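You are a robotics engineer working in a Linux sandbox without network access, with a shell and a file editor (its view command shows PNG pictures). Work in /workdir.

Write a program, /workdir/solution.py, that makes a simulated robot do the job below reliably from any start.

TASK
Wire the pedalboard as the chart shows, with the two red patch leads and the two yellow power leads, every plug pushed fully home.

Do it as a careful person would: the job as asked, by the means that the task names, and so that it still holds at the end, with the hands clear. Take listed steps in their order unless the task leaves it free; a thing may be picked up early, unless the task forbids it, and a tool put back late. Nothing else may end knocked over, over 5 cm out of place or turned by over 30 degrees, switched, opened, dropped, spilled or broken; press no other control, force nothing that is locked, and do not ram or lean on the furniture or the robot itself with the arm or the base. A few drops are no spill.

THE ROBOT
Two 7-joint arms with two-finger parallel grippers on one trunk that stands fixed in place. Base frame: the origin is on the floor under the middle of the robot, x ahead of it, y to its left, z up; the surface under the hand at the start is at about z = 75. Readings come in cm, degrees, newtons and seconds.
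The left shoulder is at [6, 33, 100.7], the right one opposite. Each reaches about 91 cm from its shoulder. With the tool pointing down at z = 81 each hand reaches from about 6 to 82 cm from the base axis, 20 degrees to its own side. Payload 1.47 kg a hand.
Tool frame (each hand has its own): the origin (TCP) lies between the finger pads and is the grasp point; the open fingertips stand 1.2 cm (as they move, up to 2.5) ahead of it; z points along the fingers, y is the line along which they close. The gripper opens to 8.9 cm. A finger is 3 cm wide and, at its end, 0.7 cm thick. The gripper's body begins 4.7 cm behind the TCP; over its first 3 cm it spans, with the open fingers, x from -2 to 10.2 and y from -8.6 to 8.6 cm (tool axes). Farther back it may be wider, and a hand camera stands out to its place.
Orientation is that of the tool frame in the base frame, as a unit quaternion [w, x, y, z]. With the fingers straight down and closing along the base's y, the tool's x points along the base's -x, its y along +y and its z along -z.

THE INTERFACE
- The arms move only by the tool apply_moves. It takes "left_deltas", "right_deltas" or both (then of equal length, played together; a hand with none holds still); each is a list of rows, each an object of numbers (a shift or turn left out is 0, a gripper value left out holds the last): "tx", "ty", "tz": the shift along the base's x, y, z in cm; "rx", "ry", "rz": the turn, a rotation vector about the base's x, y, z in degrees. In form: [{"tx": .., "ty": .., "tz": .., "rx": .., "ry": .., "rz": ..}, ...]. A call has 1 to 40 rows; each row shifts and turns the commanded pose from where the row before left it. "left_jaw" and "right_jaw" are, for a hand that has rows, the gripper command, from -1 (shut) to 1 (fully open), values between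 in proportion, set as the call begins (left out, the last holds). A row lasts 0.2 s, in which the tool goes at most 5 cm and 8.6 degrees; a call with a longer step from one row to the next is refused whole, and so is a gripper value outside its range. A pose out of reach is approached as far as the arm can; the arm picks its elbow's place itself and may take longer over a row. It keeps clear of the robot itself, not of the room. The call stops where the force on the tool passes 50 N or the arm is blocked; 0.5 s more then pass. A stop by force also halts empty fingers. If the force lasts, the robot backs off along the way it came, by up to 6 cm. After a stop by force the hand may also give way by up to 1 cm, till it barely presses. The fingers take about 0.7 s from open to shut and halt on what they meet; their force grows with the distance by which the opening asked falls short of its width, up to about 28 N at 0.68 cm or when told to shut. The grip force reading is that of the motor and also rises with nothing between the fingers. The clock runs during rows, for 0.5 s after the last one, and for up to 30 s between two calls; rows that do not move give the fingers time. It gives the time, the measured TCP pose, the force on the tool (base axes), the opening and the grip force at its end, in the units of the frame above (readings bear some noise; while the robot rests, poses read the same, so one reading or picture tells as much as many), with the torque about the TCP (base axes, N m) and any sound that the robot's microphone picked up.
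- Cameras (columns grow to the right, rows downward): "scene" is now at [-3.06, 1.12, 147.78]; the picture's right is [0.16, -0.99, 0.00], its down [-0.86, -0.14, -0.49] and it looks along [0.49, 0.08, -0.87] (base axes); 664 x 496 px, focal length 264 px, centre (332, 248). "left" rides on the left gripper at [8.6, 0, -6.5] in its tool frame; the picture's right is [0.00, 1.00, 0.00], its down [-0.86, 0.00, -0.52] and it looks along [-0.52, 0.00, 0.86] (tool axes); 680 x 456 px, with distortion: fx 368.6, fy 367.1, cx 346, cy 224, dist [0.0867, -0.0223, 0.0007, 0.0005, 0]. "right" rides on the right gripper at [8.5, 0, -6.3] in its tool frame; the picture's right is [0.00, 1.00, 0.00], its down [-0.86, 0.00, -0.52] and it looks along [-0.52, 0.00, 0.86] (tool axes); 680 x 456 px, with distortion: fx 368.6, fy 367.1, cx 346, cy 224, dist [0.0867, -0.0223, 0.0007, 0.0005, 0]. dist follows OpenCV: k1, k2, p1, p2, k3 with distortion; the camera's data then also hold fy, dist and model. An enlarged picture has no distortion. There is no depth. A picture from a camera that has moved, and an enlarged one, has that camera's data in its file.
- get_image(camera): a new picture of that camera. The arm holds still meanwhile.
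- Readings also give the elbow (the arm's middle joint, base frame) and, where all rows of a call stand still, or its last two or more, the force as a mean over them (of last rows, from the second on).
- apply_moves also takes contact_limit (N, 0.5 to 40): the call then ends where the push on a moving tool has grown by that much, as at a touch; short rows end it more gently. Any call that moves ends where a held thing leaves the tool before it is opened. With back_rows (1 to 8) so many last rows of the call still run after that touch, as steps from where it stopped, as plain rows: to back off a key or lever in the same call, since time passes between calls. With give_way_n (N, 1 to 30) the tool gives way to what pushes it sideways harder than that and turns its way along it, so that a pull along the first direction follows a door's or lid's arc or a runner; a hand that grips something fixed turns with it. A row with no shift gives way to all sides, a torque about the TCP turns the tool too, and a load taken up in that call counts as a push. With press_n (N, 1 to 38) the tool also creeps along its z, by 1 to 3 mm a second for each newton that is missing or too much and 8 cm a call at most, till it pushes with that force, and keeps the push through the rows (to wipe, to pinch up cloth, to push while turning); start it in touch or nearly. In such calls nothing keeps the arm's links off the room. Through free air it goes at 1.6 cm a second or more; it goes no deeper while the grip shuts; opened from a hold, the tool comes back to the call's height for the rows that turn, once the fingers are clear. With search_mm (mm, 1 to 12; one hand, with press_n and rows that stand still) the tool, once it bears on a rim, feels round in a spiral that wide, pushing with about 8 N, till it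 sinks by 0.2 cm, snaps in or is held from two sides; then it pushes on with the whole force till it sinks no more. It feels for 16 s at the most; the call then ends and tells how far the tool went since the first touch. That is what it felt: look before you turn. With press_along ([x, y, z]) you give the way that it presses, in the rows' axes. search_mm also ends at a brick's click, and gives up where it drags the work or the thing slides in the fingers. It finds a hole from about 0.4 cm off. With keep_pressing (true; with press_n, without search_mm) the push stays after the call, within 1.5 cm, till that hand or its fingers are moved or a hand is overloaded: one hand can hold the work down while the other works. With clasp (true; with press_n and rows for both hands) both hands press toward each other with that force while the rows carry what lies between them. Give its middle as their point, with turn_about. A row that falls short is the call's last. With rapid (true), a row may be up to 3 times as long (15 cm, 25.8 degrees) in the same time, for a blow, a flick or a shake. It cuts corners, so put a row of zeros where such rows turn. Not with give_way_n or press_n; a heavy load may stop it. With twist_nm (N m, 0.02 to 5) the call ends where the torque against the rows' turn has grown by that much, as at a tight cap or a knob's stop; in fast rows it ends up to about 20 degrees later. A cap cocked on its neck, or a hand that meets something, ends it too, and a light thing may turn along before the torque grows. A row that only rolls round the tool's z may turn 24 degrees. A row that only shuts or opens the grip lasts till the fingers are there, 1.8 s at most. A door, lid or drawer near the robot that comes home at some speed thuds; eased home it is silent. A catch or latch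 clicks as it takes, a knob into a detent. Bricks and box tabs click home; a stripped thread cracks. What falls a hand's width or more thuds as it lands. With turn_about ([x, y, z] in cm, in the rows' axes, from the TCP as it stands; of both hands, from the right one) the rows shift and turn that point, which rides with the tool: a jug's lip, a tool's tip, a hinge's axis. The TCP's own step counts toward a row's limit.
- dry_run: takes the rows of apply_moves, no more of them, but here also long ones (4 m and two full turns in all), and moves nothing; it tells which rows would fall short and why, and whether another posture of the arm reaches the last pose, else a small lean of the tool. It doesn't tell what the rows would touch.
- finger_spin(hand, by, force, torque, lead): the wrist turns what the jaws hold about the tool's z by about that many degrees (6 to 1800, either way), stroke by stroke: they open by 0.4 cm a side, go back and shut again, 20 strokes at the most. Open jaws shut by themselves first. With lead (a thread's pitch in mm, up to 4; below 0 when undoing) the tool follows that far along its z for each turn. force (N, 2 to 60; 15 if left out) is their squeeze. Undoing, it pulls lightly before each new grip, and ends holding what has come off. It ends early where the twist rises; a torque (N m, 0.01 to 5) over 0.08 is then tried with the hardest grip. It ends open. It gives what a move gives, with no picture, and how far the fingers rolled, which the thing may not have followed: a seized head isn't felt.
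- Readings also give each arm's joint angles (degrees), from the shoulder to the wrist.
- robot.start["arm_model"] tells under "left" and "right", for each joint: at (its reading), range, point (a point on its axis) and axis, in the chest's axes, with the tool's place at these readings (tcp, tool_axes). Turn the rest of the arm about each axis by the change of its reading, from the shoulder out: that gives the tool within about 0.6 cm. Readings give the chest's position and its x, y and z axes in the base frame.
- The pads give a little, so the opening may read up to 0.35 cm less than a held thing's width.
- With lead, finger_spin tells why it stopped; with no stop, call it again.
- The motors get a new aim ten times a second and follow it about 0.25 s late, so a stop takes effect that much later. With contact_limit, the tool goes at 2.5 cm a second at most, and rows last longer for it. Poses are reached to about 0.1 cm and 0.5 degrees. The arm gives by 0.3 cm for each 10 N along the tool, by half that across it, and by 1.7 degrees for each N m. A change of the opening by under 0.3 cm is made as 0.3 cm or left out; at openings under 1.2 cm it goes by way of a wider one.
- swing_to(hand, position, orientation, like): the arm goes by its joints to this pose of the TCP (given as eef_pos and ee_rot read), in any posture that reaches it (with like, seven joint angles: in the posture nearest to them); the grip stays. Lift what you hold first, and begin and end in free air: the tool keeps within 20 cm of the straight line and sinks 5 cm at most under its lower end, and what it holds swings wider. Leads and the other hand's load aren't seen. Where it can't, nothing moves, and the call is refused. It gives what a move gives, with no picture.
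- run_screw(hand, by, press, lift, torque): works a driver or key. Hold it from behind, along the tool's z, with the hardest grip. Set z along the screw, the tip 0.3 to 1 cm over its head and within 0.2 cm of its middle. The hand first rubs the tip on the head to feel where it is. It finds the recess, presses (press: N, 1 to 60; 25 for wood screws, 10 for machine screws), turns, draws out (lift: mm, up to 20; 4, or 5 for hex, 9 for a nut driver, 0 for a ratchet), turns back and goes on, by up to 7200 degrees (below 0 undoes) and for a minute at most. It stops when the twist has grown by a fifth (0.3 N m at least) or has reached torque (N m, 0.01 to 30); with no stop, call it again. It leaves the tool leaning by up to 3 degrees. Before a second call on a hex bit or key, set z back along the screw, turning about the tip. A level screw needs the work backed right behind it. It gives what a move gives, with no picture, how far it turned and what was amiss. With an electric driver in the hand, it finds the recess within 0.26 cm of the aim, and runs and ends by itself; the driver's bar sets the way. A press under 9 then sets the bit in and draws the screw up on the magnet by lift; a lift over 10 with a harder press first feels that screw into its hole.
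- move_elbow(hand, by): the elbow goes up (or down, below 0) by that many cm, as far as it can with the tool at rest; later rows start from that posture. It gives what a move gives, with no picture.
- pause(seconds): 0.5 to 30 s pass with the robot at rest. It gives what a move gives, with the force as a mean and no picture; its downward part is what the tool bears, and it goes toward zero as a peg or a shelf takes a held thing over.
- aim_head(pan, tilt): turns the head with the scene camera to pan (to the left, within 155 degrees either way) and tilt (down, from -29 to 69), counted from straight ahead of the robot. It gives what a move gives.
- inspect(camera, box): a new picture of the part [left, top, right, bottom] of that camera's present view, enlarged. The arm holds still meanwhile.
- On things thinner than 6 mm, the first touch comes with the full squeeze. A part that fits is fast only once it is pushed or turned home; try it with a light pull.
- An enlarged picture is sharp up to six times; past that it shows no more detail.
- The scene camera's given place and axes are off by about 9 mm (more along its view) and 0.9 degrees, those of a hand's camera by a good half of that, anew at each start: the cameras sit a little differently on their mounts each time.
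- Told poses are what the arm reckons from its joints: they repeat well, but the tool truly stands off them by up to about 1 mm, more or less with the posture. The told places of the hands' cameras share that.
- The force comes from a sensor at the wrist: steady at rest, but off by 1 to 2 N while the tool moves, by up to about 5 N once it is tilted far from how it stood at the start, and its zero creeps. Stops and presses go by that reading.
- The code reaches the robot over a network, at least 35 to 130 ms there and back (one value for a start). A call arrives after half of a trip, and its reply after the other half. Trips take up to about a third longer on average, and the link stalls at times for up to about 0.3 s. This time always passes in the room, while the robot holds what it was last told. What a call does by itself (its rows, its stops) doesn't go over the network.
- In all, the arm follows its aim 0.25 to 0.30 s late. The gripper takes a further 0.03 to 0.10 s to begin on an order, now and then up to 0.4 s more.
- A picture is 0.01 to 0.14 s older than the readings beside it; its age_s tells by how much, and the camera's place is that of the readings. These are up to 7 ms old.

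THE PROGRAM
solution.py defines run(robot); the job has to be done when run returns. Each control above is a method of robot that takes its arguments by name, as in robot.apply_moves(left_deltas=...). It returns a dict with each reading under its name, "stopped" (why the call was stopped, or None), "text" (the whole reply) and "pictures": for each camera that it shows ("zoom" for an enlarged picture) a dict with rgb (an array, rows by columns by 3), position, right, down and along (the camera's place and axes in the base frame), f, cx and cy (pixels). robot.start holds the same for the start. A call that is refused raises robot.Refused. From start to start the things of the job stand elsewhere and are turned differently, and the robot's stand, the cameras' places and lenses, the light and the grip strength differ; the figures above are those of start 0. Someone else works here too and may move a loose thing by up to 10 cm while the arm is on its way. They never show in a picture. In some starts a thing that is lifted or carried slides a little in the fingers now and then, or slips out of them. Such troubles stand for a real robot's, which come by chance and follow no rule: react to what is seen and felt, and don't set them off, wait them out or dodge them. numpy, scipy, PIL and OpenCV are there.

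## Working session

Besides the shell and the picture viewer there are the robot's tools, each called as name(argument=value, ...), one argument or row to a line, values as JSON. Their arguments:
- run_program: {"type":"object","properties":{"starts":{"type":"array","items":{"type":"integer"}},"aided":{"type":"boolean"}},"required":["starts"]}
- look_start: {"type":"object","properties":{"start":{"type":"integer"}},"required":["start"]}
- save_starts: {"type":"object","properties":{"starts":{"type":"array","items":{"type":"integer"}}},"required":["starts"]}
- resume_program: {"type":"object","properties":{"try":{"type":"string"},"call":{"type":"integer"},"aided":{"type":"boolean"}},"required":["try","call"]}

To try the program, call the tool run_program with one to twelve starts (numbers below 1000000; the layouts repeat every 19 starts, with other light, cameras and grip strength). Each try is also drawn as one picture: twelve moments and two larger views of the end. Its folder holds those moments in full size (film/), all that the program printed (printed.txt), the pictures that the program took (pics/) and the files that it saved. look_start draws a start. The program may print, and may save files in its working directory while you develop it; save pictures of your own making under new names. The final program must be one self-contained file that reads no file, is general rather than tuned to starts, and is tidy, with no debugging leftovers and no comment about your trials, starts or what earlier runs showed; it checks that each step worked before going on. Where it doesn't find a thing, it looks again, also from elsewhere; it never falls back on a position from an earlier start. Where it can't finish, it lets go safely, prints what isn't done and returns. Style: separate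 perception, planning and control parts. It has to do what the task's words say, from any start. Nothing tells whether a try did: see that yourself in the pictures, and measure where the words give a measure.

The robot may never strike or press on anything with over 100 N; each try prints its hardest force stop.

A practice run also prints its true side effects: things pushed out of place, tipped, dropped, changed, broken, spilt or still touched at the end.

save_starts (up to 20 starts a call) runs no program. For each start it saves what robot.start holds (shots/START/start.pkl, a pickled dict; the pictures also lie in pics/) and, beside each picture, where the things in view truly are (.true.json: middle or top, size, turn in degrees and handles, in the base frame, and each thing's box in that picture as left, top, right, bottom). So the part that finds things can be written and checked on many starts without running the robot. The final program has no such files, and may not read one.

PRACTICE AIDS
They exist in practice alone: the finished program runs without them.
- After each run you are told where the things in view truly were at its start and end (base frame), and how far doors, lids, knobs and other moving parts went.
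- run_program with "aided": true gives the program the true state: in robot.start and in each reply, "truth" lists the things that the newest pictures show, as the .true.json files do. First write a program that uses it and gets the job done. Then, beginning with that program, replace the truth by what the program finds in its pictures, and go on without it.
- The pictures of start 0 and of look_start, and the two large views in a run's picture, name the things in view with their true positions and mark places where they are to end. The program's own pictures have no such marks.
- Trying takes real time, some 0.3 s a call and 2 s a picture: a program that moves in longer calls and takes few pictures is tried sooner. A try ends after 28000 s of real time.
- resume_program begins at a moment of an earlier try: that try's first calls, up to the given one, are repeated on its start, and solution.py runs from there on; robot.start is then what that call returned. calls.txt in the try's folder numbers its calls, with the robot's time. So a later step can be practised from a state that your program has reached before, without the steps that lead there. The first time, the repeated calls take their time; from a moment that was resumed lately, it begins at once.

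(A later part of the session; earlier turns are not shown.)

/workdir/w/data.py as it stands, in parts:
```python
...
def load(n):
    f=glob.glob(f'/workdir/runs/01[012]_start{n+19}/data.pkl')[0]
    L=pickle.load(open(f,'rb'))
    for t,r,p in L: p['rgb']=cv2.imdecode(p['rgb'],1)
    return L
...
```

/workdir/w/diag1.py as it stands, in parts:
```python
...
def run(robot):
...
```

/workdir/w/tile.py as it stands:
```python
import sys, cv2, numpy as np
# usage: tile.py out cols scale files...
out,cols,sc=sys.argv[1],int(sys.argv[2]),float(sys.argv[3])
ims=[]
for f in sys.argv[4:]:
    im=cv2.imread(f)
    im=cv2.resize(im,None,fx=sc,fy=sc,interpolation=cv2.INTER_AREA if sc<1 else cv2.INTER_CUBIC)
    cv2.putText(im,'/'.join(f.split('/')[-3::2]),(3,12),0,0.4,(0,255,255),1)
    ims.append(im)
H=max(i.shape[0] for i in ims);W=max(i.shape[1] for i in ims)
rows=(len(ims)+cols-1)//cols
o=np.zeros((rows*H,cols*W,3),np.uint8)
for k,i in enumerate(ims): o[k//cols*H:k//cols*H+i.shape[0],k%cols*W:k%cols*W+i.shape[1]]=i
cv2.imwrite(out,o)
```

View /workdir/w/t.png

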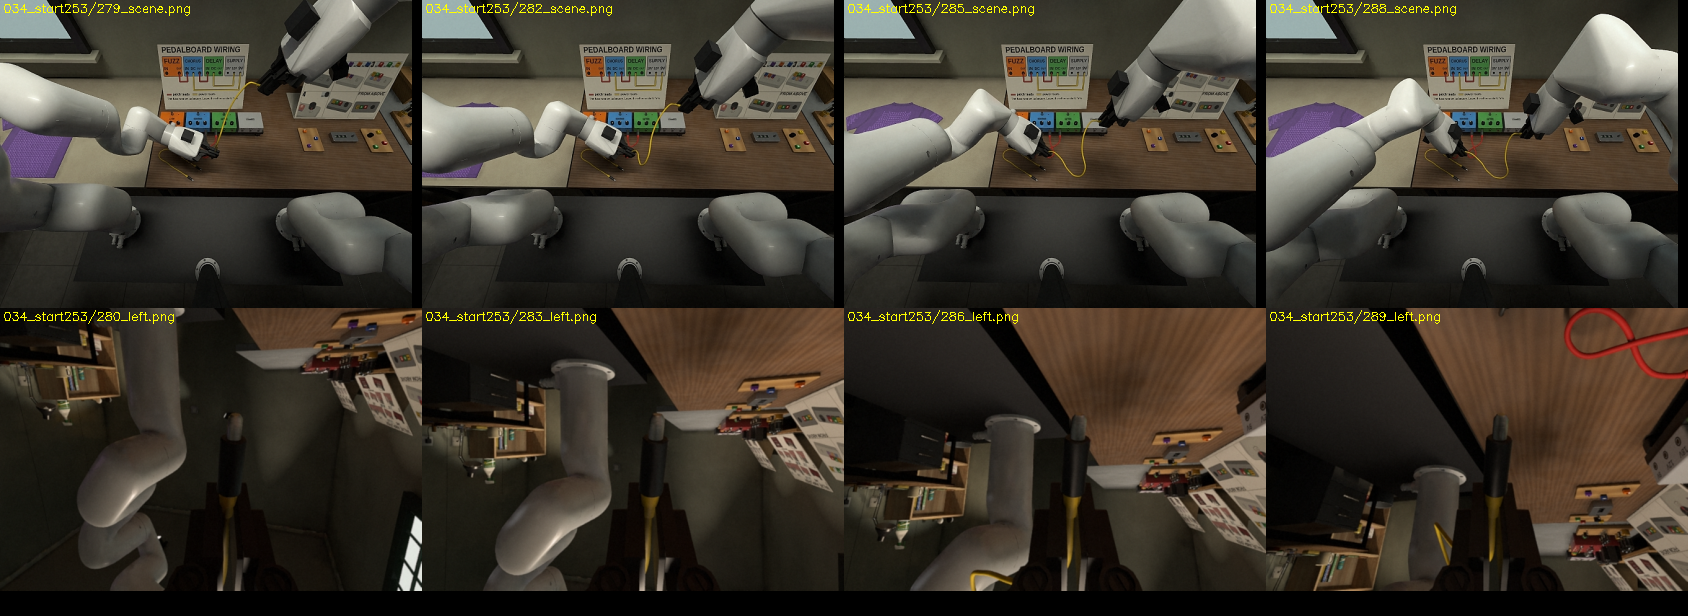

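```bash
cd /workdir && grep -A22 "HANGLOW" runs/033_start248/log.txt | grep -v park | cut -c1-210; grep -A18 "HANGLOW" runs/033_start229/log.txt | grep -v park | cut -c1-210; grep -B8 -A3 "TROUBLE 286" runs/033_start264/log.txt | cut -c1-200; grep -A12 "\[188\]" runs/033_start237/log.txt | grep -v park| cut -c1-250; grep -B2 "\[188\]" runs/033_start237/log.txt | cut -c1-250; cat > w/vp.py <<'E'
# view pictures in pkl files
import sys,pickle,cv2,numpy as np,subprocess
out=[]
for k,f in enumerate(sys.argv[3:]):
    d=pickle.load(open(f,'rb'))
    for j,p in enumerate(d.get('pics') or [d['side']]):
        n='w/v%d_%d.png'%(k,j);cv2.imwrite(n,cv2.imdecode(p['rgb'],1)[:,:,::-1]);out.append(n)
subprocess.run(['python3','w/tile.py','w/t.png',sys.argv[1],sys.argv[2]]+out)
E
python3 w/vp.py 3 0.8 runs/033_start248/hang01.pkl runs/033_start248/held05.pkl runs/032_start241/hang01.pkl runs/033_start237/held04.pkl
```

```text
STEP y (11.5,-5.2,-99) right -100/2.4 -> chorus DC+supply 9V HANGLOW w174 @(19.1,3.2)  c18.3
  close (11.5,-5.0,-96)
  hang 1 [-1.34 -0.34  0.32] err [-0.66 -0.14  0.11] true [-0.68 -0.2   0.21] 17 0.3s
  hang 2 [-1.36 -0.36  0.35] err [-0.68 -0.16  0.14] true [-0.68 -0.2   0.21] 17 0.3s
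  caught True 0.97 [-5.1, 19.5, 24.3, 134.8, 88.8, 81.7, 26.9] [3.6, -18.3, 6.1, 89.9, 37.1, 99.0, 108.7]
  held 5 s 0.51 dtip [0.15 0.72] pitch 10.4 off [0. 8.] w 0.92 truth-prior [0.04 0.01 0.02] tilt 101 yaw -11
  push chorus DC True True n 10 peak 11.8 end(u,v,h) [-1.04 -0.04 -0.02] | 0.16:2/2 0.37:5/2 0.47:5/1 0.60:9/4 0.65:12/2 1.04:9/1 1.04:1/5
  [268] ["stopped in row 1 (left hand): the force on the tool changed by as much as was asked; the commanded pose now lies on the row's line, as far along as the tool got"]
  TROUBLE 268 stopped in row 1 (left hand): the force on the tool changed by as much as was asked; the commanded pose now lies on the row's line, as far along as the tool got
  [270] ["stopped in row 1 (left hand): the force on the tool changed by as much as was asked; the commanded pose now lies on the row's line, as far along as the tool got"]
  TROUBLE 270 stopped in row 1 (left hand): the force on the tool changed by as much as was asked; the commanded pose now lies on the row's line, as far along as the tool got
  swing left
  held 6 s 0.58 dtip [0.06 0.07] pitch -0.2 off [-7. -1.] w 0.99 truth-prior [0.04 0.01 0.05] tilt 90 yaw 0
  push supply 9V True True n 10 peak 9.6 end(u,v,h) [-0.96  0.    0.01] | 0.14:3/2 0.23:4/1 0.27:5/1 0.42:6/1 0.50:10/1 0.96:6/1 0.96:-0/7
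SURVEY 8 call 295 t 615.4 board 57.68 -7.59 -1.12 ['r:fuzz OUT-chorus IN', 'r:chorus OUT-delay IN', 'y:chorus DC-supply 9V', 'y:(22.4,-6.1,89)-(16.4,-6.5,88)'] {'fuzz OUT': -0.02, 'chorus IN': -0.1, 'chorus DC'
STEP y (16.4,-6.5,88) right 87/2.4 -> delay DC+supply 12V HANG w180 @(19.1,3.2)  c0.0
  close (16.4,-6.6,85)
  hang 3 [ 0.24 -0.3  -0.27] err [-0.18  0.1   0.02] true [ 0.42 -0.4  -0.29] 2 0.3s
  hang 4 [ 0.24 -0.29 -0.26] err [-0.18  0.11  0.03] true [ 0.42 -0.4  -0.29] 2 0.3s
STEP y (11.4,-5.5,-98) right -99/2.4 -> chorus DC+supply 9V HANGLOW w166 @(19.1,3.3)  c18.5
  close (11.3,-5.2,-93)
  hang 1 [-1.03 -0.36  0.58] err [-0.42 -0.26  0.2 ] true [-0.61 -0.1   0.38] 17 0.3s
  hang 2 [-1.   -0.37  0.53] err [-0.39 -0.27  0.15] true [-0.61 -0.1   0.38] 17 0.3s
  caught True 0.96 [-0.3, 18.8, 19.2, 134.3, 89.5, 83.3, 27.9] [26.8, -18.3, -9.9, 89.9, 30.3, 95.7, 113.4]
  held 5 s 0.55 dtip [0.12 0.83] pitch 10.8 off [-4. -5.] w 0.96 truth-prior [0.12 0.05 0.03] tilt 100 yaw -11
  push chorus DC True True n 10 peak 12.5 end(u,v,h) [-0.99 -0.04  0.04] | 0.20:3/2 0.28:3/0 0.45:7/2 0.55:10/3 0.62:13/1 1.00:6/3 0.99:3/4
  [281] ["stopped in row 1 (left hand): the force on the tool changed by as much as was asked; the commanded pose now lies on the row's line, as far along as the tool got"]
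  TROUBLE 281 stopped in row 1 (left hand): the force on the tool changed by as much as was asked; the commanded pose now lies on the row's line, as far along as the tool got
  swing left
  held 6 s 0.62 dtip [-0.07  0.08] pitch -0.0 off [3. 8.] w 1.0 truth-prior [0.06 0.16 0.11] tilt 90 yaw 0
  push supply 9V True True n 10 peak 9.4 end(u,v,h) [-0.9   0.09  0.05] | -0.04:2/2 0.20:4/2 0.23:6/2 0.36:7/2 0.39:7/1 0.45:9/2 0.88:6/2 0.90:2/4
SURVEY 8 call 306 t 615.3 board 57.61 -7.58 -1.00 ['r:fuzz OUT-chorus IN', 'r:chorus OUT-delay IN', 'y:chorus DC-supply 9V', 'y:(22.4,-6.1,88)-(16.4,-6.6,89)'] {'fuzz OUT': -0.1, 'chorus IN': -0.1, 'chorus DC':
STEP y (16.4,-6.6,89) right 88/2.4 -> delay DC+supply 12V HANG w184 @(19.1,3.3)  c0.0
  close (16.5,-6.5,86)
  swing right
    park right [-11.1, -40.2, 124.0] [15.0, -47.1, -29.1, 130.7, -21.3, 92.0, -76.2]
    park right [-11.1, -40.2, 124.0] [15.0, -47.1, -29.1, 130.7, -21.3, 92.0, -76.2]
    park left [-8.11, 29.69, 126.7] [-16.7, -39.1, -10.3, 131.5, -6.3, 87.2, -94.2]
SURVEY 7 call 279 t 575.3 board 51.64 -2.21 -3.22 ['r:fuzz OUT-chorus IN', 'r:chorus OUT-delay IN', 'y:delay DC-supply 12V', 'y:(24.2,8.0,-84)-(18.3,8.9,-84)'] {'fuzz OUT': -0.06, 'chorus IN': 0.02, '
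STEP y (18.3,8.9,-84) left -87/2.4 -> chorus DC+supply 9V HANG w-181 @(19.3,5.1)  c0.0
  close (18.2,9.0,-81)
  [286] ["stopped in row 14 (left hand): the force on the tool changed by as much as was asked; the commanded pose now lies on the row's line, as far along as the tool got"]
  TROUBLE 286 stopped in row 14 (left hand): the force on the tool changed by as much as was asked; the commanded pose now lies on the row's line, as far along as the tool got
  hang 3 [ 0.3  -0.13 -0.27] err [-0.03 -0.13 -0.07] true [ 0.33  0.   -0.2 ] 2 0.3s
  hang 4 [ 0.3  -0.15 -0.28] err [-0.03 -0.15 -0.08] true [ 0.33  0.   -0.2 ] 2 0.3s
  caught True 0.97 [10.1, 13.6, 9.7, 143.2, 93.4, 86.2, 23.5] [-29.5, -32.2, 22.5, 95.8, 51.0, 112.1, 100.2]
  [188] ['the right tool went since the first touch: [0.89, 0.64, 0.99]', 'stopped in row 2 (right hand): the held thing left the tool; the commanded pose is now the measured one']
  push supply 12V True False n 9 peak 7.5 end(u,v,h) [-1.58  0.72  1.03] | 0.16:3/2 0.29:7/4 1.58:3/2
SURVEY 5 call 200 t 445.4 board 59.16 -2.53 -0.86 ['r:chorus OUT-delay IN', 'r:(9.2,15.3,-98)-(3.2,14.7,-96)', 'y:delay DC-supply 12V', 'y:(20.2,15.7,-65)-(14.9,18.6,-65)'] {'chorus OUT': -0.06, 'delay IN': 0.02, 'delay DC': -0.06, 'supply 12V': None
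STEP y supply 12V right 0/2.0 -> supply 12V   RESEAT c-20.0
  push supply 12V True False n 5 peak 11.7 end(u,v,h) [-1.3  -0.02  0.03] | 1.05:7/4 1.12:9/3 1.30:12/2 1.30:-0/7
SURVEY 6 call 221 t 480.7 board 59.24 -2.54 -0.75 ['r:chorus OUT-delay IN', 'r:(9.3,15.3,-97)-(3.3,14.8,-96)', 'y:delay DC-supply 12V', 'y:(20.2,15.8,-65)-(14.9,18.6,-65)'] {'chorus OUT': -0.06, 'delay IN': 0.02, 'delay DC': -0.06, 'supply 12V': 0.42
STEP y supply 12V right 179/2.0 -> supply 12V   RESEAT c-16.2
    park left [-10.0, 35.68, 125.6] [2.4, -42.3, -22.4, 130.8, -14.8, 89.6, -84.0]
  held 4 s 0.54 dtip [ 0.41 -0.06] pitch -0.2 off [13. -1.] w 0.96 truth-prior [-0.03 -0.05  0.06] tilt 90 yaw 0
  [188] ['the right tool went since the first touch: [0.89, 0.64, 0.99]', 'stopped in row 2 (right hand): the held thing left the tool; the commanded pose is now the measured one']
```

View /workdir/w/t.png

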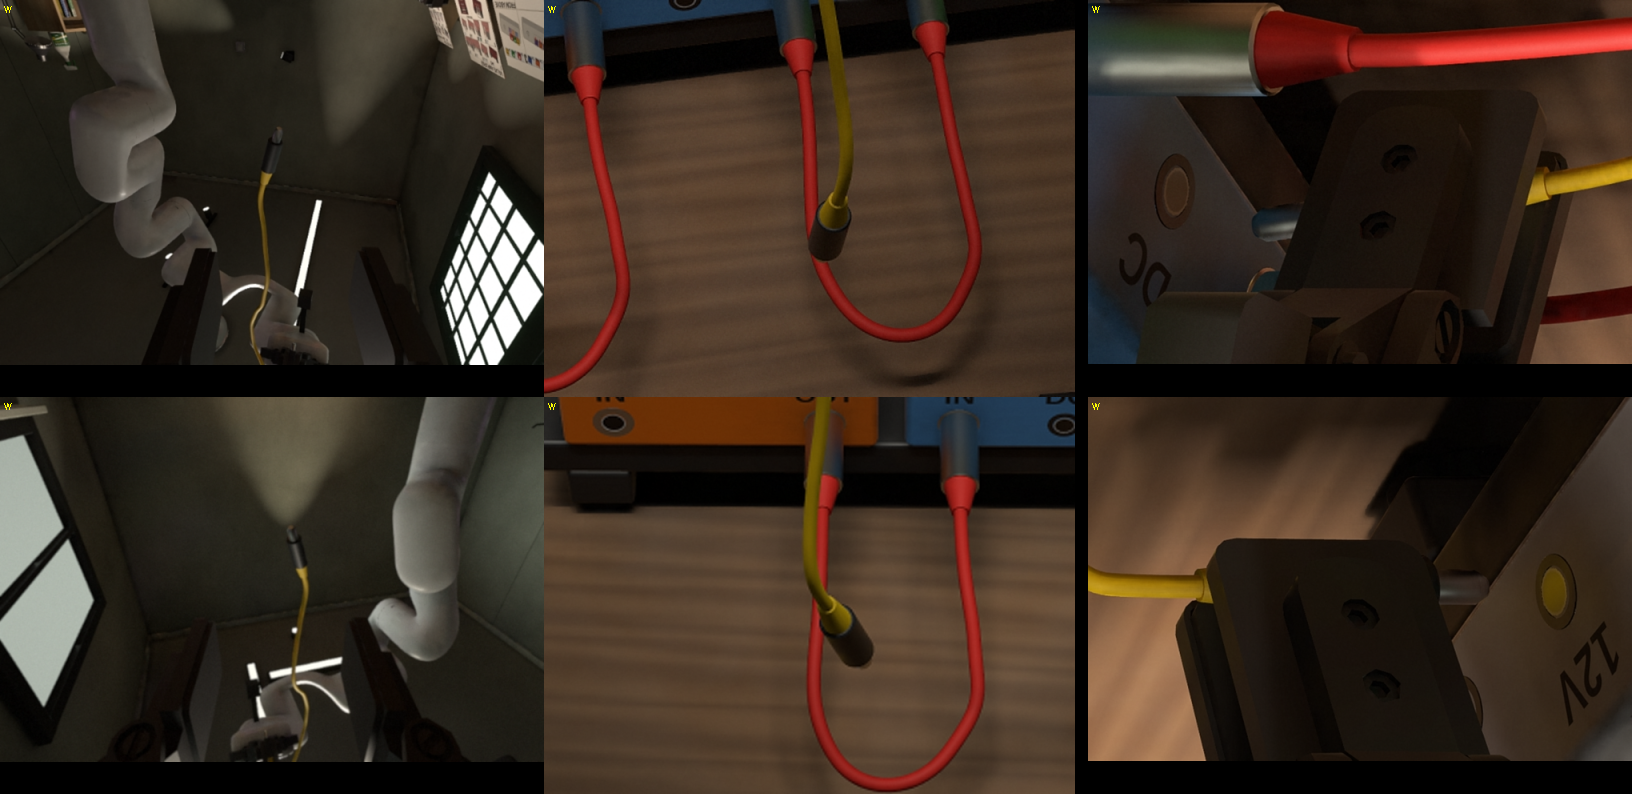

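```bash
cd /workdir && grep -h "push \(supply\|[a-z]* DC\)" runs/03[0-3]*/log.txt | sed 's/end(u,v,h)//; s/  push //' | awk -F'|' '{split($2,a," "); f=""; for(i=1;i<=length(a);i++){split(a[i],b,"[:/]"); if(b[2]>=6.5){f=b[1];break}} print f, $0}' | sort -n | cut -c1-170 | awk 'NR<=22 || NR%12==0'; grep -h "since the first touch" runs/03[0-3]*/log.txt | cut -c1-140; grep -h "push \(fuzz\|[a-z]* [IO]\)" runs/03[0-3]*/log.txt | awk 'NR%25==0' | cut -c1-220
```

```text
-0.21 delay DC True True n 5 peak 7.3  [-0.73  0.06  0.03] | -0.21:7/5
 supply 12V True True n 4 peak 6.4  [-0.81 -0.03  0.01] | 0.62:6/3 0.80:6/0 0.81:2/3
0.01 supply 9V True True n 9 peak 11.5  [-1.   -0.02 -0.05] | 0.01:8/7 0.52:9/5 0.56:12/4 0.98:6/5 1.00:4/1
0.02 supply 9V True True n 10 peak 11.7  [-0.99  0.04  0.01] | 0.02:7/7 0.06:3/2 0.29:4/1 0.41:6/2 0.52:9/2 0.81:6/1 0.99:12/3 0.99:2/5
0.05 chorus DC True True n 10 peak 7.7  [-0.75  0.05 -0.02] | -0.17:4/3 -0.01:3/2 0.02:4/1 0.05:7/2 0.15:5/1 0.24:8/2
0.23 supply 12V True True n 7 peak 7.4  [-1.    0.09 -0.  ] | 0.12:3/1 0.23:7/5
0.26 chorus DC True True n 10 peak 8.8  [-0.92 -0.07  0.05] | -0.03:3/2 0.14:3/1 0.22:4/3 0.26:7/2 0.38:7/1 0.45:9/1 0.89:6/1 0.92:1/4
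0.26 delay DC True True n 9 peak 8.0  [-0.78  0.08  0.09] | -0.07:2/1 0.07:5/3 0.11:6/3 0.21:6/1 0.26:8/2
0.26 supply 12V True True n 10 peak 11.5  [-0.96  0.07  0.03] | -0.01:4/3 0.09:3/2 0.26:7/2 0.40:7/1 0.45:8/2 0.52:12/2 0.97:8/1 0.96:3/2
0.26 supply 12V True True n 10 peak 8.2  [-0.89  0.03  0.06] | 0.13:4/2 0.21:6/3 0.26:7/2 0.38:7/1 0.42:8/1 0.86:6/1 0.89:1/5
0.28 delay DC True True n 9 peak 7.1  [-0.99 -0.03  0.02] | 0.08:5/3 0.19:3/1 0.27:5/1 0.28:7/3
0.29 supply 12V True False n 9 peak 7.5  [-1.58  0.72  1.03] | 0.16:3/2 0.29:7/4 1.58:3/2
0.29 supply 9V True True n 10 peak 12.2  [-0.87  0.    0.02] | 0.16:3/1 0.29:7/4 0.56:7/4 0.59:12/4 0.86:6/2 0.87:2/3
0.30 chorus DC True True n 10 peak 9.6  [-0.95 -0.04  0.01] | 0.15:3/2 0.25:4/1 0.30:7/2 0.41:7/2 0.48:10/1 0.95:7/1 0.95:2/4
0.30 delay DC True True n 11 peak 12.3  [-0.97 -0.01  0.03] | 0.08:4/3 0.17:3/1 0.30:7/3 0.42:6/0 0.50:10/3 0.59:12/3 0.97:9/2 0.97:3/6
0.31 delay DC True True n 10 peak 9.6  [-0.94 -0.02  0.02] | 0.17:3/1 0.22:4/1 0.31:7/3 0.40:6/0 0.46:10/2 0.91:6/1 0.94:2/3
0.32 supply 12V True True n 11 peak 10.6  [-1.01 -0.02  0.01] | 0.17:4/2 0.24:4/1 0.29:5/1 0.32:7/3 0.44:7/0 0.58:11/1 1.02:8/2 1.01:3/3
0.33 chorus DC True True n 9 peak 9.5  [-1.01 -0.02  0.07] | 0.20:3/0 0.33:7/3 0.45:6/1 0.56:10/2 0.97:6/1 1.01:3/0
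0.33 delay DC True True n 10 peak 10.1  [-1.01 -0.02 -0.01] | 0.13:5/3 0.20:3/1 0.33:7/2 0.43:6/1 0.52:10/2 0.98:6/2 1.01:2/4
0.33 supply 12V True True n 9 peak 10.9  [-0.96 -0.    0.01] | 0.19:2/1 0.33:7/3 0.45:6/1 0.60:11/4 0.93:6/2 0.96:3/2
0.33 supply 9V True True n 9 peak 10.1  [-1.01 -0.03 -0.02] | 0.16:2/1 0.33:7/4 0.46:7/1 0.56:10/1 1.01:7/0 1.01:1/5
0.34 delay DC True True n 11 peak 10.0  [-1.01  0.05  0.03] | 0.07:4/3 0.21:3/1 0.32:5/1 0.34:7/2 0.48:7/0 0.57:10/2 0.98:6/1 1.01:2/4
0.34 supply 12V True False n 12 peak 13.7  [-1.55 -0.12  0.03] | 0.20:3/2 0.34:7/2 0.47:7/2 0.56:11/2 0.83:12/1 1.11:14/2 1.30:11/2 1.55:11/2 1.55:2/4
0.40 chorus DC True True n 10 peak 10.3  [-0.97 -0.06  0.04] | 0.13:3/2 0.25:4/2 0.36:5/1 0.40:7/2 0.52:10/2 0.96:5/1 0.97:2/4
0.43 chorus DC True True n 10 peak 9.8  [-0.96 -0.   -0.01] | 0.18:3/1 0.28:6/3 0.31:6/0 0.43:7/1 0.54:10/2 0.96:8/1 0.96:2/5
0.47 delay DC True True n 10 peak 9.9  [-0.99  0.04 -0.03] | 0.19:3/2 0.31:5/2 0.32:6/2 0.47:7/1 0.54:10/2 0.87:7/1 0.99:2/4
0.52 delay DC True True n 11 peak 11.4  [-0.99  0.01  0.  ] | 0.21:3/2 0.26:4/1 0.31:5/1 0.43:6/1 0.52:9/3 0.59:11/3 0.99:8/1 0.99:5/2
0.55 delay DC True True n 9 peak 9.4  [-1.04  0.08 -0.02] | 0.21:2/1 0.38:5/3 0.50:6/1 0.55:9/2 1.01:6/1 1.04:-1/5
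0.57 chorus DC True True n 10 peak 12.3  [-1.05  0.03 -0.05] | 0.19:2/1 0.34:6/3 0.46:6/1 0.57:9/2 0.66:12/3 1.05:7/2 1.05:3/3
  [563] ['the left tool went since the first touch: [0.52, 0.15, 0.01]', 'heard: snap', 'stopped in row 2 (left hand): it sank and bears aga
  [331] ['the right tool went since the first touch: [0.55, -0.15, 0.07]', 'stopped in row 2 (right hand): it sank and bears again, or is he
  [164] ['the left tool went since the first touch: [1.01, 0.18, 0.08]', 'heard: snap', 'stopped in row 2 (left hand): it sank and bears aga
  [232] ['the left tool went since the first touch: [0.54, 0.17, 0.01]', 'heard: snap', 'stopped in row 2 (left hand): it sank and bears aga
  [270] ['the left tool went since the first touch: [0.69, 0.0, 0.02]', 'heard: snap', 'stopped in row 2 (left hand): it sank and bears agai
  [188] ['the right tool went since the first touch: [0.89, 0.64, 0.99]', 'stopped in row 2 (right hand): the held thing left the tool; the 
  [402] ['the right tool went since the first touch: [0.28, 0.07, 0.04]', 'stopped in row 2 (right hand): it sank and bears again, or is hel
  [381] ['the right tool went since the first touch: [0.79, 0.06, 0.01]', 'heard: snap', 'stopped in row 2 (right hand): it sank and bears a
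  push chorus IN True True n 18 peak 17.1 end(u,v,h) [-3.11  0.07 -0.07] | 1.15:3/1 1.44:3/1 1.66:3/1 1.88:6/2 1.99:11/3 2.05:14/3 2.07:16/3 2.07:17/2 2.49:11/4 2.94:9/1 3.11:13/1 3.11:1/7
  push chorus IN True True n 18 peak 14.8 end(u,v,h) [-3.03  0.   -0.05] | 1.09:3/2 1.21:6/3 1.55:3/1 1.77:5/1 1.86:8/2 1.96:12/4 1.98:12/2 2.00:15/3 2.33:11/3 2.66:10/1 3.01:9/1 3.03:3/3
  push fuzz OUT True True n 18 peak 15.7 end(u,v,h) [-3.12  0.12 -0.1 ] | 1.15:3/2 1.32:6/3 1.65:3/1 1.88:5/1 1.96:9/2 2.05:12/2 2.09:14/3 2.14:16/2 2.44:10/2 2.84:9/2 3.11:10/0 3.12:3/5
  push chorus OUT True True n 18 peak 14.2 end(u,v,h) [-3.07 -0.03  0.03] | 1.10:3/2 1.25:5/3 1.55:3/0 1.78:5/1 1.88:8/2 1.95:12/4 2.03:14/3 2.04:14/2 2.38:8/3 2.78:9/1 3.07:12/1 3.07:-0/7
```

```bash
cd /workdir && wc -l src/*.py && cat build.sh && cat src/f_control.py | sed -n 1,420p
```

```text
  231 src/a_geometry.py
  170 src/b_board.py
   60 src/c_chart.py
  389 src/d_leads.py
  628 src/e_plan.py
  543 src/f_control.py
 2021 total
#!/bin/bash
cd /workdir; cat src/[a-f]_*.py > solution.py
[ "$1" = final ] || cat w/debug.py >> solution.py
python3 -m py_compile solution.py && wc -l solution.py
# ======================================================================================
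# Control: the arms, the cameras and the steps of the job
# ======================================================================================

MOST_STEPS = 26           # the job takes six where nothing is in the way
BACK_OFF = 0.08           # by which fingertips rise off what they have touched


class Trouble(Exception):
    """A step didn't go as planned; the job goes on from a fresh look at the table."""


class Arms:
    """Moves the two hands and keeps their last readings."""

    def __init__(self, robot):
        self.robot = robot
        self.reading = robot.start
        self.troubles = (Trouble, robot.Refused)

    def pose(self, hand):
        w, x, y, z = self.reading[f"{hand}_ee_rot"]
        turn = Rotation.from_quat([x, y, z, w]) * Rotation.from_euler("x", 180, degrees=True)
        yaw, lean, tilt = turn.as_euler("ZXY", degrees=True)
        return Pose(np.array(self.reading[f"{hand}_eef_pos"], float),
                    EASY_YAW[hand] + wrap(yaw - EASY_YAW[hand]), -tilt, lean)

    def force(self, hand):
        return np.array(self.reading[f"{hand}_contact_force"], float)

    def width(self, hand):
        return self.reading[f"{hand}_gripper_width"]

    def rows(self, ways, shift, turn):
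        """Rows that take each hand through its poses, in step, each within `shift` and `turn`."""
        paths = np.array([[np.r_[pose.position, pose.yaw, pose.tilt, pose.lean]
                           for pose in (self.pose(hand), *way)] for hand, way in ways.items()])
        legs = np.diff(paths, axis=1)
        counts = np.maximum(np.linalg.norm(legs[..., :3], axis=-1) / shift,
                            abs(legs[..., 3:]).sum(-1) / turn).max(0).astype(int) + 1
        rows = {}
        for hand, path in zip(ways, paths):
            stops = [np.linspace(a, b, n, endpoint=False) for a, b, n in zip(path, path[1:], counts)]
            poses = [Pose(stop[:3], *stop[3:]) for stop in np.concatenate(stops + [path[[-1, -1]]])]
            rows[hand] = [self.row(b.position - a.position,
                                   Rotation.from_matrix(b.axes @ a.axes.T).as_rotvec(degrees=True))
                          for a, b in zip(poses, poses[1:])]
        return rows

    @staticmethod
    def row(shift=(0, 0, 0), spin=(0, 0, 0)):
        return dict(zip(("tx", "ty", "tz", "rx", "ry", "rz"), map(float, np.r_[shift, spin])))

    def play(self, rows, **options):
        """Run each hand's rows; a stop on the way is trouble."""
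        for first in range(0, max(map(len, rows.values())), 40):
            self.reading = self.robot.apply_moves(
                **{f"{hand}_deltas": each[first:first + 40] for hand, each in rows.items()},
                **options)
            if self.reading["stopped"]:
                raise Trouble(self.reading["stopped"])

    def move(self, hand, *poses, speed=20.0, **options):
        self.play(self.rows({hand: poses}, speed / 5, 8.0), **options)

    def nudge(self, hand, shift):
        self.play({hand: [self.row(shift)]})

    def settle(self, hand, pose, **options):
        """Go to a pose and work off what the arm falls short of it."""
        for _ in range(4):
            self.move(hand, pose, speed=10.0, **options)
            now = self.pose(hand)
            miss = np.linalg.norm(now.position - pose.position)
            if miss < 0.07 and abs(now.yaw - pose.yaw) < 0.7:
                return
        if miss > 0.3:
            raise Trouble(f"{hand} hand doesn't reach its place")

    def carry(self, ways):
        """Move slowly, stopping at a tug, and check that the fingers still hold what they held."""
        widths = {hand: self.width(hand) for hand in ways}
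        self.play(self.rows(ways, 2.0, 8.0), contact_limit=8)
        if any(self.width(hand) < width - 0.3 for hand, width in widths.items()):
            raise Trouble("a hand has lost its hold")

    def search(self, hand, direction):
        """Feel round for a hole with the tip of what the hand holds."""
        self.reading = self.robot.apply_moves(
            **{f"{hand}_deltas": [self.row()] * 2}, press_n=9, search_mm=8,
            press_along=[float(c) for c in direction])

    def set_fingers(self, hand, width):
        jaw = float(np.clip(2 * width / 8.9 - 1, -1, 1))
        self.play({hand: [self.row()] * 3}, **{f"{hand}_jaw": jaw})

    def reaches(self, hand, poses):
        rows = self.rows({hand: poses}, 20.0, 60.0)[hand]
        try:
            return "every row is in reach" in self.robot.dry_run(**{f"{hand}_deltas": rows})["text"]
        except self.robot.Refused:
            return False

    def park(self, hand):
        """Take an empty hand up and out of the head's view, the arm always in the same posture."""
        now = self.pose(hand)
        if np.linalg.norm(now.position - PARKED[hand].position) > 1:
            self.move(hand, now.at_height(max(now.position[2], TABLE_Z + 18)), PARKED[hand])
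        if abs(np.subtract(self.reading[f"{hand}_joint angles"], PARKED_JOINTS)).max() > 36:
            self.reading = self.robot.swing_to(
                hand=hand, position=list(self.reading[f"{hand}_eef_pos"]),
                orientation=list(self.reading[f"{hand}_ee_rot"]), like=PARKED_JOINTS)


class Eyes:
    """Takes the pictures and keeps what they have shown of the board and the cameras' mounts."""

    def __init__(self, arms):
        self.arms, self.robot = arms, arms.robot
        self.mounts = {camera: NO_MOUNT for camera in HANDS + ("scene",)}
        self.head = self.board = None

    def look(self, camera):
        picture = self.robot.get_image(camera=camera)["pictures"][camera]
        if camera == "scene":
            self.head = picture
        return View(picture, self.mounts[camera])

    def lens(self, camera):
        """The geometry of a camera where it stands now."""
        if camera == "scene":
            return View(self.head, self.mounts[camera])
        pose = self.arms.pose(camera)
        right, down, along = CAMERA_AXES @ pose.axes.T
        return View(dict(self.robot.start["pictures"][camera], right=right, down=down, along=along,
                         position=pose.position + pose.axes @ CAMERA), self.mounts[camera])

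    def zoom(self, camera, points):
        """An enlarged view of the part of a camera's picture that holds the points."""
        reply = self.robot.inspect(camera=camera, box=self.lens(camera).box(points))
        return View(reply["pictures"]["zoom"], self.mounts[camera])

    def zoom_on(self, camera, u_range, v_range, h_range):
        return self.zoom(camera, self.board.at(*np.meshgrid(u_range, v_range, h_range)))

    def front_views(self):
        return [self.zoom_on("scene", (-7, 9), v_range, (4, 8)) for v_range in ((-28, 4), (-4, 28))]

    def table_views(self, camera):
        return [self.zoom_on(camera, (-1, 30), (v - 15, v + 15), (0, 6)) for v in (0, 24, -24)]

    def seek_board(self):
        """The board's rough pose; the head turns where the board isn't in view."""
        for aim in (None, None, (0, 55), (25, 55), (-25, 55), (0, 42), (0, 66)):
            if aim:
                self.arms.reading = self.robot.aim_head(pan=aim[0], tilt=aim[1])
            board = find_board(self.look("scene"))
            if board:
                return board
        raise Trouble("the pedalboard isn't in view")

    def read_chart(self):
        for u_range, v_range in (((-36, -20), (-30, 30)), ((-46, -12), (-42, 42))):
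            links = read_chart(self.zoom_on("scene", u_range, v_range, (2, 27)).rgb)
            if links:
                return links
        raise Trouble("the chart can't be read")

    def picture_sockets(self):
        """Pictures of the sockets by each camera, those of the hands from many sides."""
        pictures = {"scene": [view.picture for view in self.front_views()]}
        self.board = fit_sockets(pictures["scene"], self.board, NO_MOUNT, (3, 3, 0, 3),
                                 (0, 0, 1.5, 0, 0, 1), (7, 0.6)).board
        for hand in HANDS:
            pictures[hand] = []
            for number in range(6):
                self.arms.move(hand, calibration_pose(self.board, hand, number))
                pictures[hand].append(self.look(hand).picture)
                if number == 0:
                    self.board = first_fit(pictures[hand][0], self.board)
            self.arms.park(hand)
        pictures["scene"] += [view.picture for view in self.front_views()]
        return pictures

    def calibrate(self, pictures, table):
        rig = fit_rig(pictures, replace(self.board, table=table))
        if not rig:
            raise Trouble("the cameras don't agree on the sockets")
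        self.board, self.mounts = rig

    def track_board(self, views, slacks=(0.6,)):
        """Bring the board's pose up to date; False where too few sockets show near their places."""
        fit = fit_sockets([view.picture for view in views], self.board, self.mounts["scene"],
                          (0.3, 0.3, 0, 0.5), np.zeros(6), slacks)
        if fit.support >= 2 and fit.board.moved_from(self.board) > 0.06:
            self.board = fit.board
        return fit.support >= 2

    def survey(self, known):
        """Survey the table from the head, and follow the board however far it has gone."""
        views = self.table_views("scene")
        if not self.track_board(views):
            self.board = replace(self.seek_board(), table=self.board.table)
            views = self.table_views("scene")
            if not self.track_board(views, (1.0, 0.6)) and not self.track_board(views, (4, 0.6)):
                raise Trouble("the sockets aren't in view")
        return survey_table(views, self.board, known)

    def glance(self, camera, known):
        """Survey the table with any camera, the board taken to stand where it stood."""
        return survey_table(self.table_views(camera), self.board, known)

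    def hanging_plug(self, hand, place):
        """The plug that hangs near a place, as the head and a hand see it once it is still."""
        around, last = place + 7.0 * np.r_[np.eye(3), -np.eye(3)], None
        for _ in range(5):
            plug = hanging_plug([self.look(hand), self.zoom("scene", around)], place)
            if plug and last and np.linalg.norm(plug.neck - last.neck) < 0.25:
                return plug
            self.arms.reading = self.robot.pause(seconds=2.0)
            last = plug
        raise Trouble("no plug hangs still where it should")

    def held_plug(self, hand, expected, socket):
        """How a plug lies in the fingers before its socket, as the other hand's camera sees it."""
        pose, board = self.arms.pose(hand), self.board
        plug, hole = pose.place(expected), board.socket(socket)
        around = [plug.tip + plug.axis, plug.at(-2.4), plug.neck + UP, plug.neck - UP,
                  hole + UP + board.inward, hole - UP - board.inward]
        view = self.zoom(OTHER[hand], np.array(around))
        pixel = find_sockets(view, board, 1.0).get(socket)
        if pixel is None:
            views, pixel = self.front_views(), view.project(hole)
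            if not self.track_board(views):
                self.track_board(views, (7, 0.6))
        seen, strength = held_plug(view, pixel - view.project(hole), pose, expected)
        return seen if strength > 0.32 else expected


class Hands:
    """Takes plugs, puts them into sockets and lets them go."""

    def __init__(self, arms, eyes):
        self.arms, self.eyes = arms, eyes
        self.held = {}           # for each hand at work, its plug in the tool's frame, or None
        self.snapped = set()     # the sockets whose plugs snapped home or had a second push
        self.missed = []         # the plugs that a close look didn't show

    def holds(self, hand):
        plug = self.held.get(hand)
        return plug is not None and self.arms.width(hand) > 1.4 * plug.kind.radius

    def come_down(self, hand, pose, slack):
        """Lower open fingers to a pose; a touch within `slack` above it will do as well."""
        arms = self.arms
        arms.move(hand, pose.shifted(7.0 * UP))
        arms.settle(hand, pose.shifted(2.0 * UP), contact_limit=8)
        try:
            arms.move(hand, pose, speed=0.8, contact_limit=6)
        except Trouble:
            if arms.pose(hand).position[2] > pose.position[2] + slack:
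                raise
            arms.move(hand, arms.pose(hand).shifted(BACK_OFF * UP))

    def feel_table(self, hand, pose):
        """The table's height, by a touch of the fingertips at about that pose."""
        self.held[hand] = None
        try:
            self.arms.set_fingers(hand, 2.4)
            self.come_down(hand, pose.shifted(-0.8 * UP), 1.6)
            return self.arms.pose(hand).position[2] - FINGER_REACH - BACK_OFF
        finally:
            self.let_go(hand)

    def look_closely(self, hand, plug):
        """A plug as the hand above it sees it. Missed a second time, it counts as hidden."""
        seen = close_look(self.eyes.look(hand), self.eyes.board, plug)
        if not seen and not any(same_plug(plug, old) for old in self.missed):
            self.missed.append(plug)
            raise Trouble("the plug isn't where it was seen")
        return seen or plug

    def shut_on(self, hand, plug):
        arms, pose = self.arms, self.arms.pose(hand)
        arms.set_fingers(hand, 0.0)
        if abs(arms.width(hand) - 2 * plug.kind.radius) > 0.15:
            raise Trouble(f"the fingers shut to {arms.width(hand)} cm")
        self.held[hand] = plug_in_hand(plug, pose)

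    def take(self, grasp):
        """Shut the fingers on a plug or on a cable."""
        arms, hand, plug, pose = self.arms, grasp.hand, grasp.plug, grasp.pose
        self.held[hand] = None
        arms.set_fingers(hand, grasp.opening)
        arms.move(hand, hover_pose(self.eyes.board, pose))
        if not plug:
            self.come_down(hand, pose.shifted(-0.1 * UP), 0.3)
            return arms.set_fingers(hand, 0.0)
        if not plug.socket:
            plug = self.look_closely(hand, plug)
            pose = Pose(pose.position + (grip_point(plug) - grip_point(grasp.plug)) * [1, 1, 0],
                        pose.yaw + wrap(yaw_of(plug.axis) - yaw_of(grasp.plug.axis)))
        overlap = plug.neck[2] - pose.position[2] + FINGER_REACH
        self.come_down(hand, pose, max(0.15, overlap - 0.15))
        self.shut_on(hand, plug)

    def catch(self, hand, place):
        """Take the plug that hangs from the other hand at about that place."""
        arms = self.arms
        arms.set_fingers(hand, 5.0)
        arms.move(hand, catching_pose(hand, place, 10.0))
        plug = self.eyes.hanging_plug(hand, place)
        arms.move(hand, catching_pose(hand, plug.neck, 6.0))
        arms.settle(hand, catching_pose(hand, plug.neck))
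        self.shut_on(hand, plug)

    def take_far_end(self, hand, place):
        """Catch the lead that hangs from the other hand; then both hold it side by side."""
        arms, aside = self.arms, catching_pose(hand, place + [0.0, 12.0 * SIDE[hand], 10.0], 10.0)
        self.held[hand] = None
        arms.move(hand, replace(aside, tilt=-30.0))
        for _ in range(3):
            if self.holds(OTHER[hand]) and not self.holds(hand):
                with suppress(*arms.troubles):
                    self.catch(hand, place)
        if self.holds(hand):
            arms.carry({each: [spread_pose(each, arms.pose(each), place)] for each in HANDS})

    def depth(self, hand, socket):
        """How far the tip of the held plug is inside a socket."""
        board, plug = self.eyes.board, self.arms.pose(hand).place(self.held[hand])
        return (plug.tip - board.socket(socket)) @ board.inward

    def push_home(self, hand, socket):
        """Feed a plug in, giving way to side loads; False where it doesn't get in."""
        arms, plug, inward = self.arms, self.held[hand], self.eyes.board.inward
        deepest = min(plug.kind.shaft + 0.5, abs(plug.tip[0]) - FINGER_HALF_WIDTH - 0.05)
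        self.snapped.discard(socket)
        arms.play({hand: [arms.row()] * 2})
        zero, searched, hardest = arms.force(hand), False, 0.0
        for _ in range(50):
            load, depth = arms.force(hand) - zero, self.depth(hand, socket)
            push = -load @ inward
            hardest = max(hardest, push)
            if "snap" in arms.reading["text"]:
                self.snapped.add(socket)
            if socket in self.snapped or push > 24 or depth > deepest:
                break
            if push > 7 and depth < 0.3:
                if searched:
                    break
                searched = True
                arms.search(hand, inward)
                continue
            feed = 0.15 if push > 12 or (push > 3 and depth < 0.4) else 0.3
            arms.nudge(hand, feed * inward + 0.04 * (load + push * inward))
        arms.nudge(hand, 0.04 * (arms.force(hand) - zero))
        return socket in self.snapped or (depth > 0.6 * plug.kind.shaft and 4 < hardest < 24)

    def unplug(self, hand, socket):
        """Draw a plug out of its socket, giving up where the board follows it."""
        arms, inward = self.arms, self.eyes.board.inward
        zero = arms.force(hand)
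        self.snapped.discard(socket)
        for _ in range(30):
            load, depth = arms.force(hand) - zero, self.depth(hand, socket)
            pull = load @ inward
            if depth < -0.5:
                break
            if pull > 28 or (pull > 9 and depth < SOCKETS[socket][1].shaft - 1.2):
                arms.nudge(hand, 0.06 * load)
                raise Trouble(f"the plug doesn't come out of {socket}")
            arms.nudge(hand, -0.3 * inward + 0.04 * (load - pull * inward))
        arms.carry({hand: [arms.pose(hand).shifted(-(STAND_OFF + depth) * inward)]})

    def bring(self, hand, socket):
        """Carry a plug to its socket; the other hand keeps up if it holds the lead too."""
        arms, board = self.arms, self.eyes.board
        goals = {hand: aimed_pose(board, hand, self.held[hand], socket)}
        if self.holds(OTHER[hand]):
            goals[OTHER[hand]] = watching_pose(board, OTHER[hand], socket)
        arms.carry({each: way_between(board, arms.pose(each), goal)
                    for each, goal in goals.items()})

    def plug_in(self, hand, socket):
        """From before a socket: see how the plug lies in the fingers, aim it and push it home."""
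        arms, eyes = self.arms, self.eyes
        if OTHER[hand] not in self.held:
            with suppress(Trouble):
                arms.move(OTHER[hand], watching_pose(eyes.board, OTHER[hand], socket))
        for _ in range(3):
            plug = self.held[hand] = eyes.held_plug(hand, self.held[hand], socket)
            free_length = abs(plug.tip[0]) - FINGER_HALF_WIDTH
            if abs(plug.axis[2]) > 0.45 or free_length < 0.7 * plug.kind.shaft:
                raise Trouble("the plug has slid too far in the fingers")
            arms.settle(hand, aimed_pose(eyes.board, hand, plug, socket, 0.6), contact_limit=6)
            if self.push_home(hand, socket):
                return
            arms.move(hand, aimed_pose(eyes.board, hand, plug, socket), speed=4.0)
        raise Trouble(f"the plug doesn't go into {socket}")

    def let_go(self, hand):
        """Open the fingers, draw them up gently, out of the cables, and park the hand."""
        arms = self.arms
        del self.held[hand]
        for opening, rise in ((max(arms.width(hand), 1.0) + 1.0, 3.5), (4.5, 6.0)):
            with suppress(*arms.troubles):
                arms.set_fingers(hand, opening)
                pose = arms.pose(hand)
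                arms.move(hand, pose.shifted(-rise * pose.axes[:, 2]), contact_limit=8)
        with suppress(*arms.troubles):
            arms.park(hand)


class Job:
    """Surveys the table, picks the next step and carries it out, till the wiring is done."""

    def __init__(self, robot):
        self.arms = Arms(robot)
        self.eyes = Eyes(self.arms)
```

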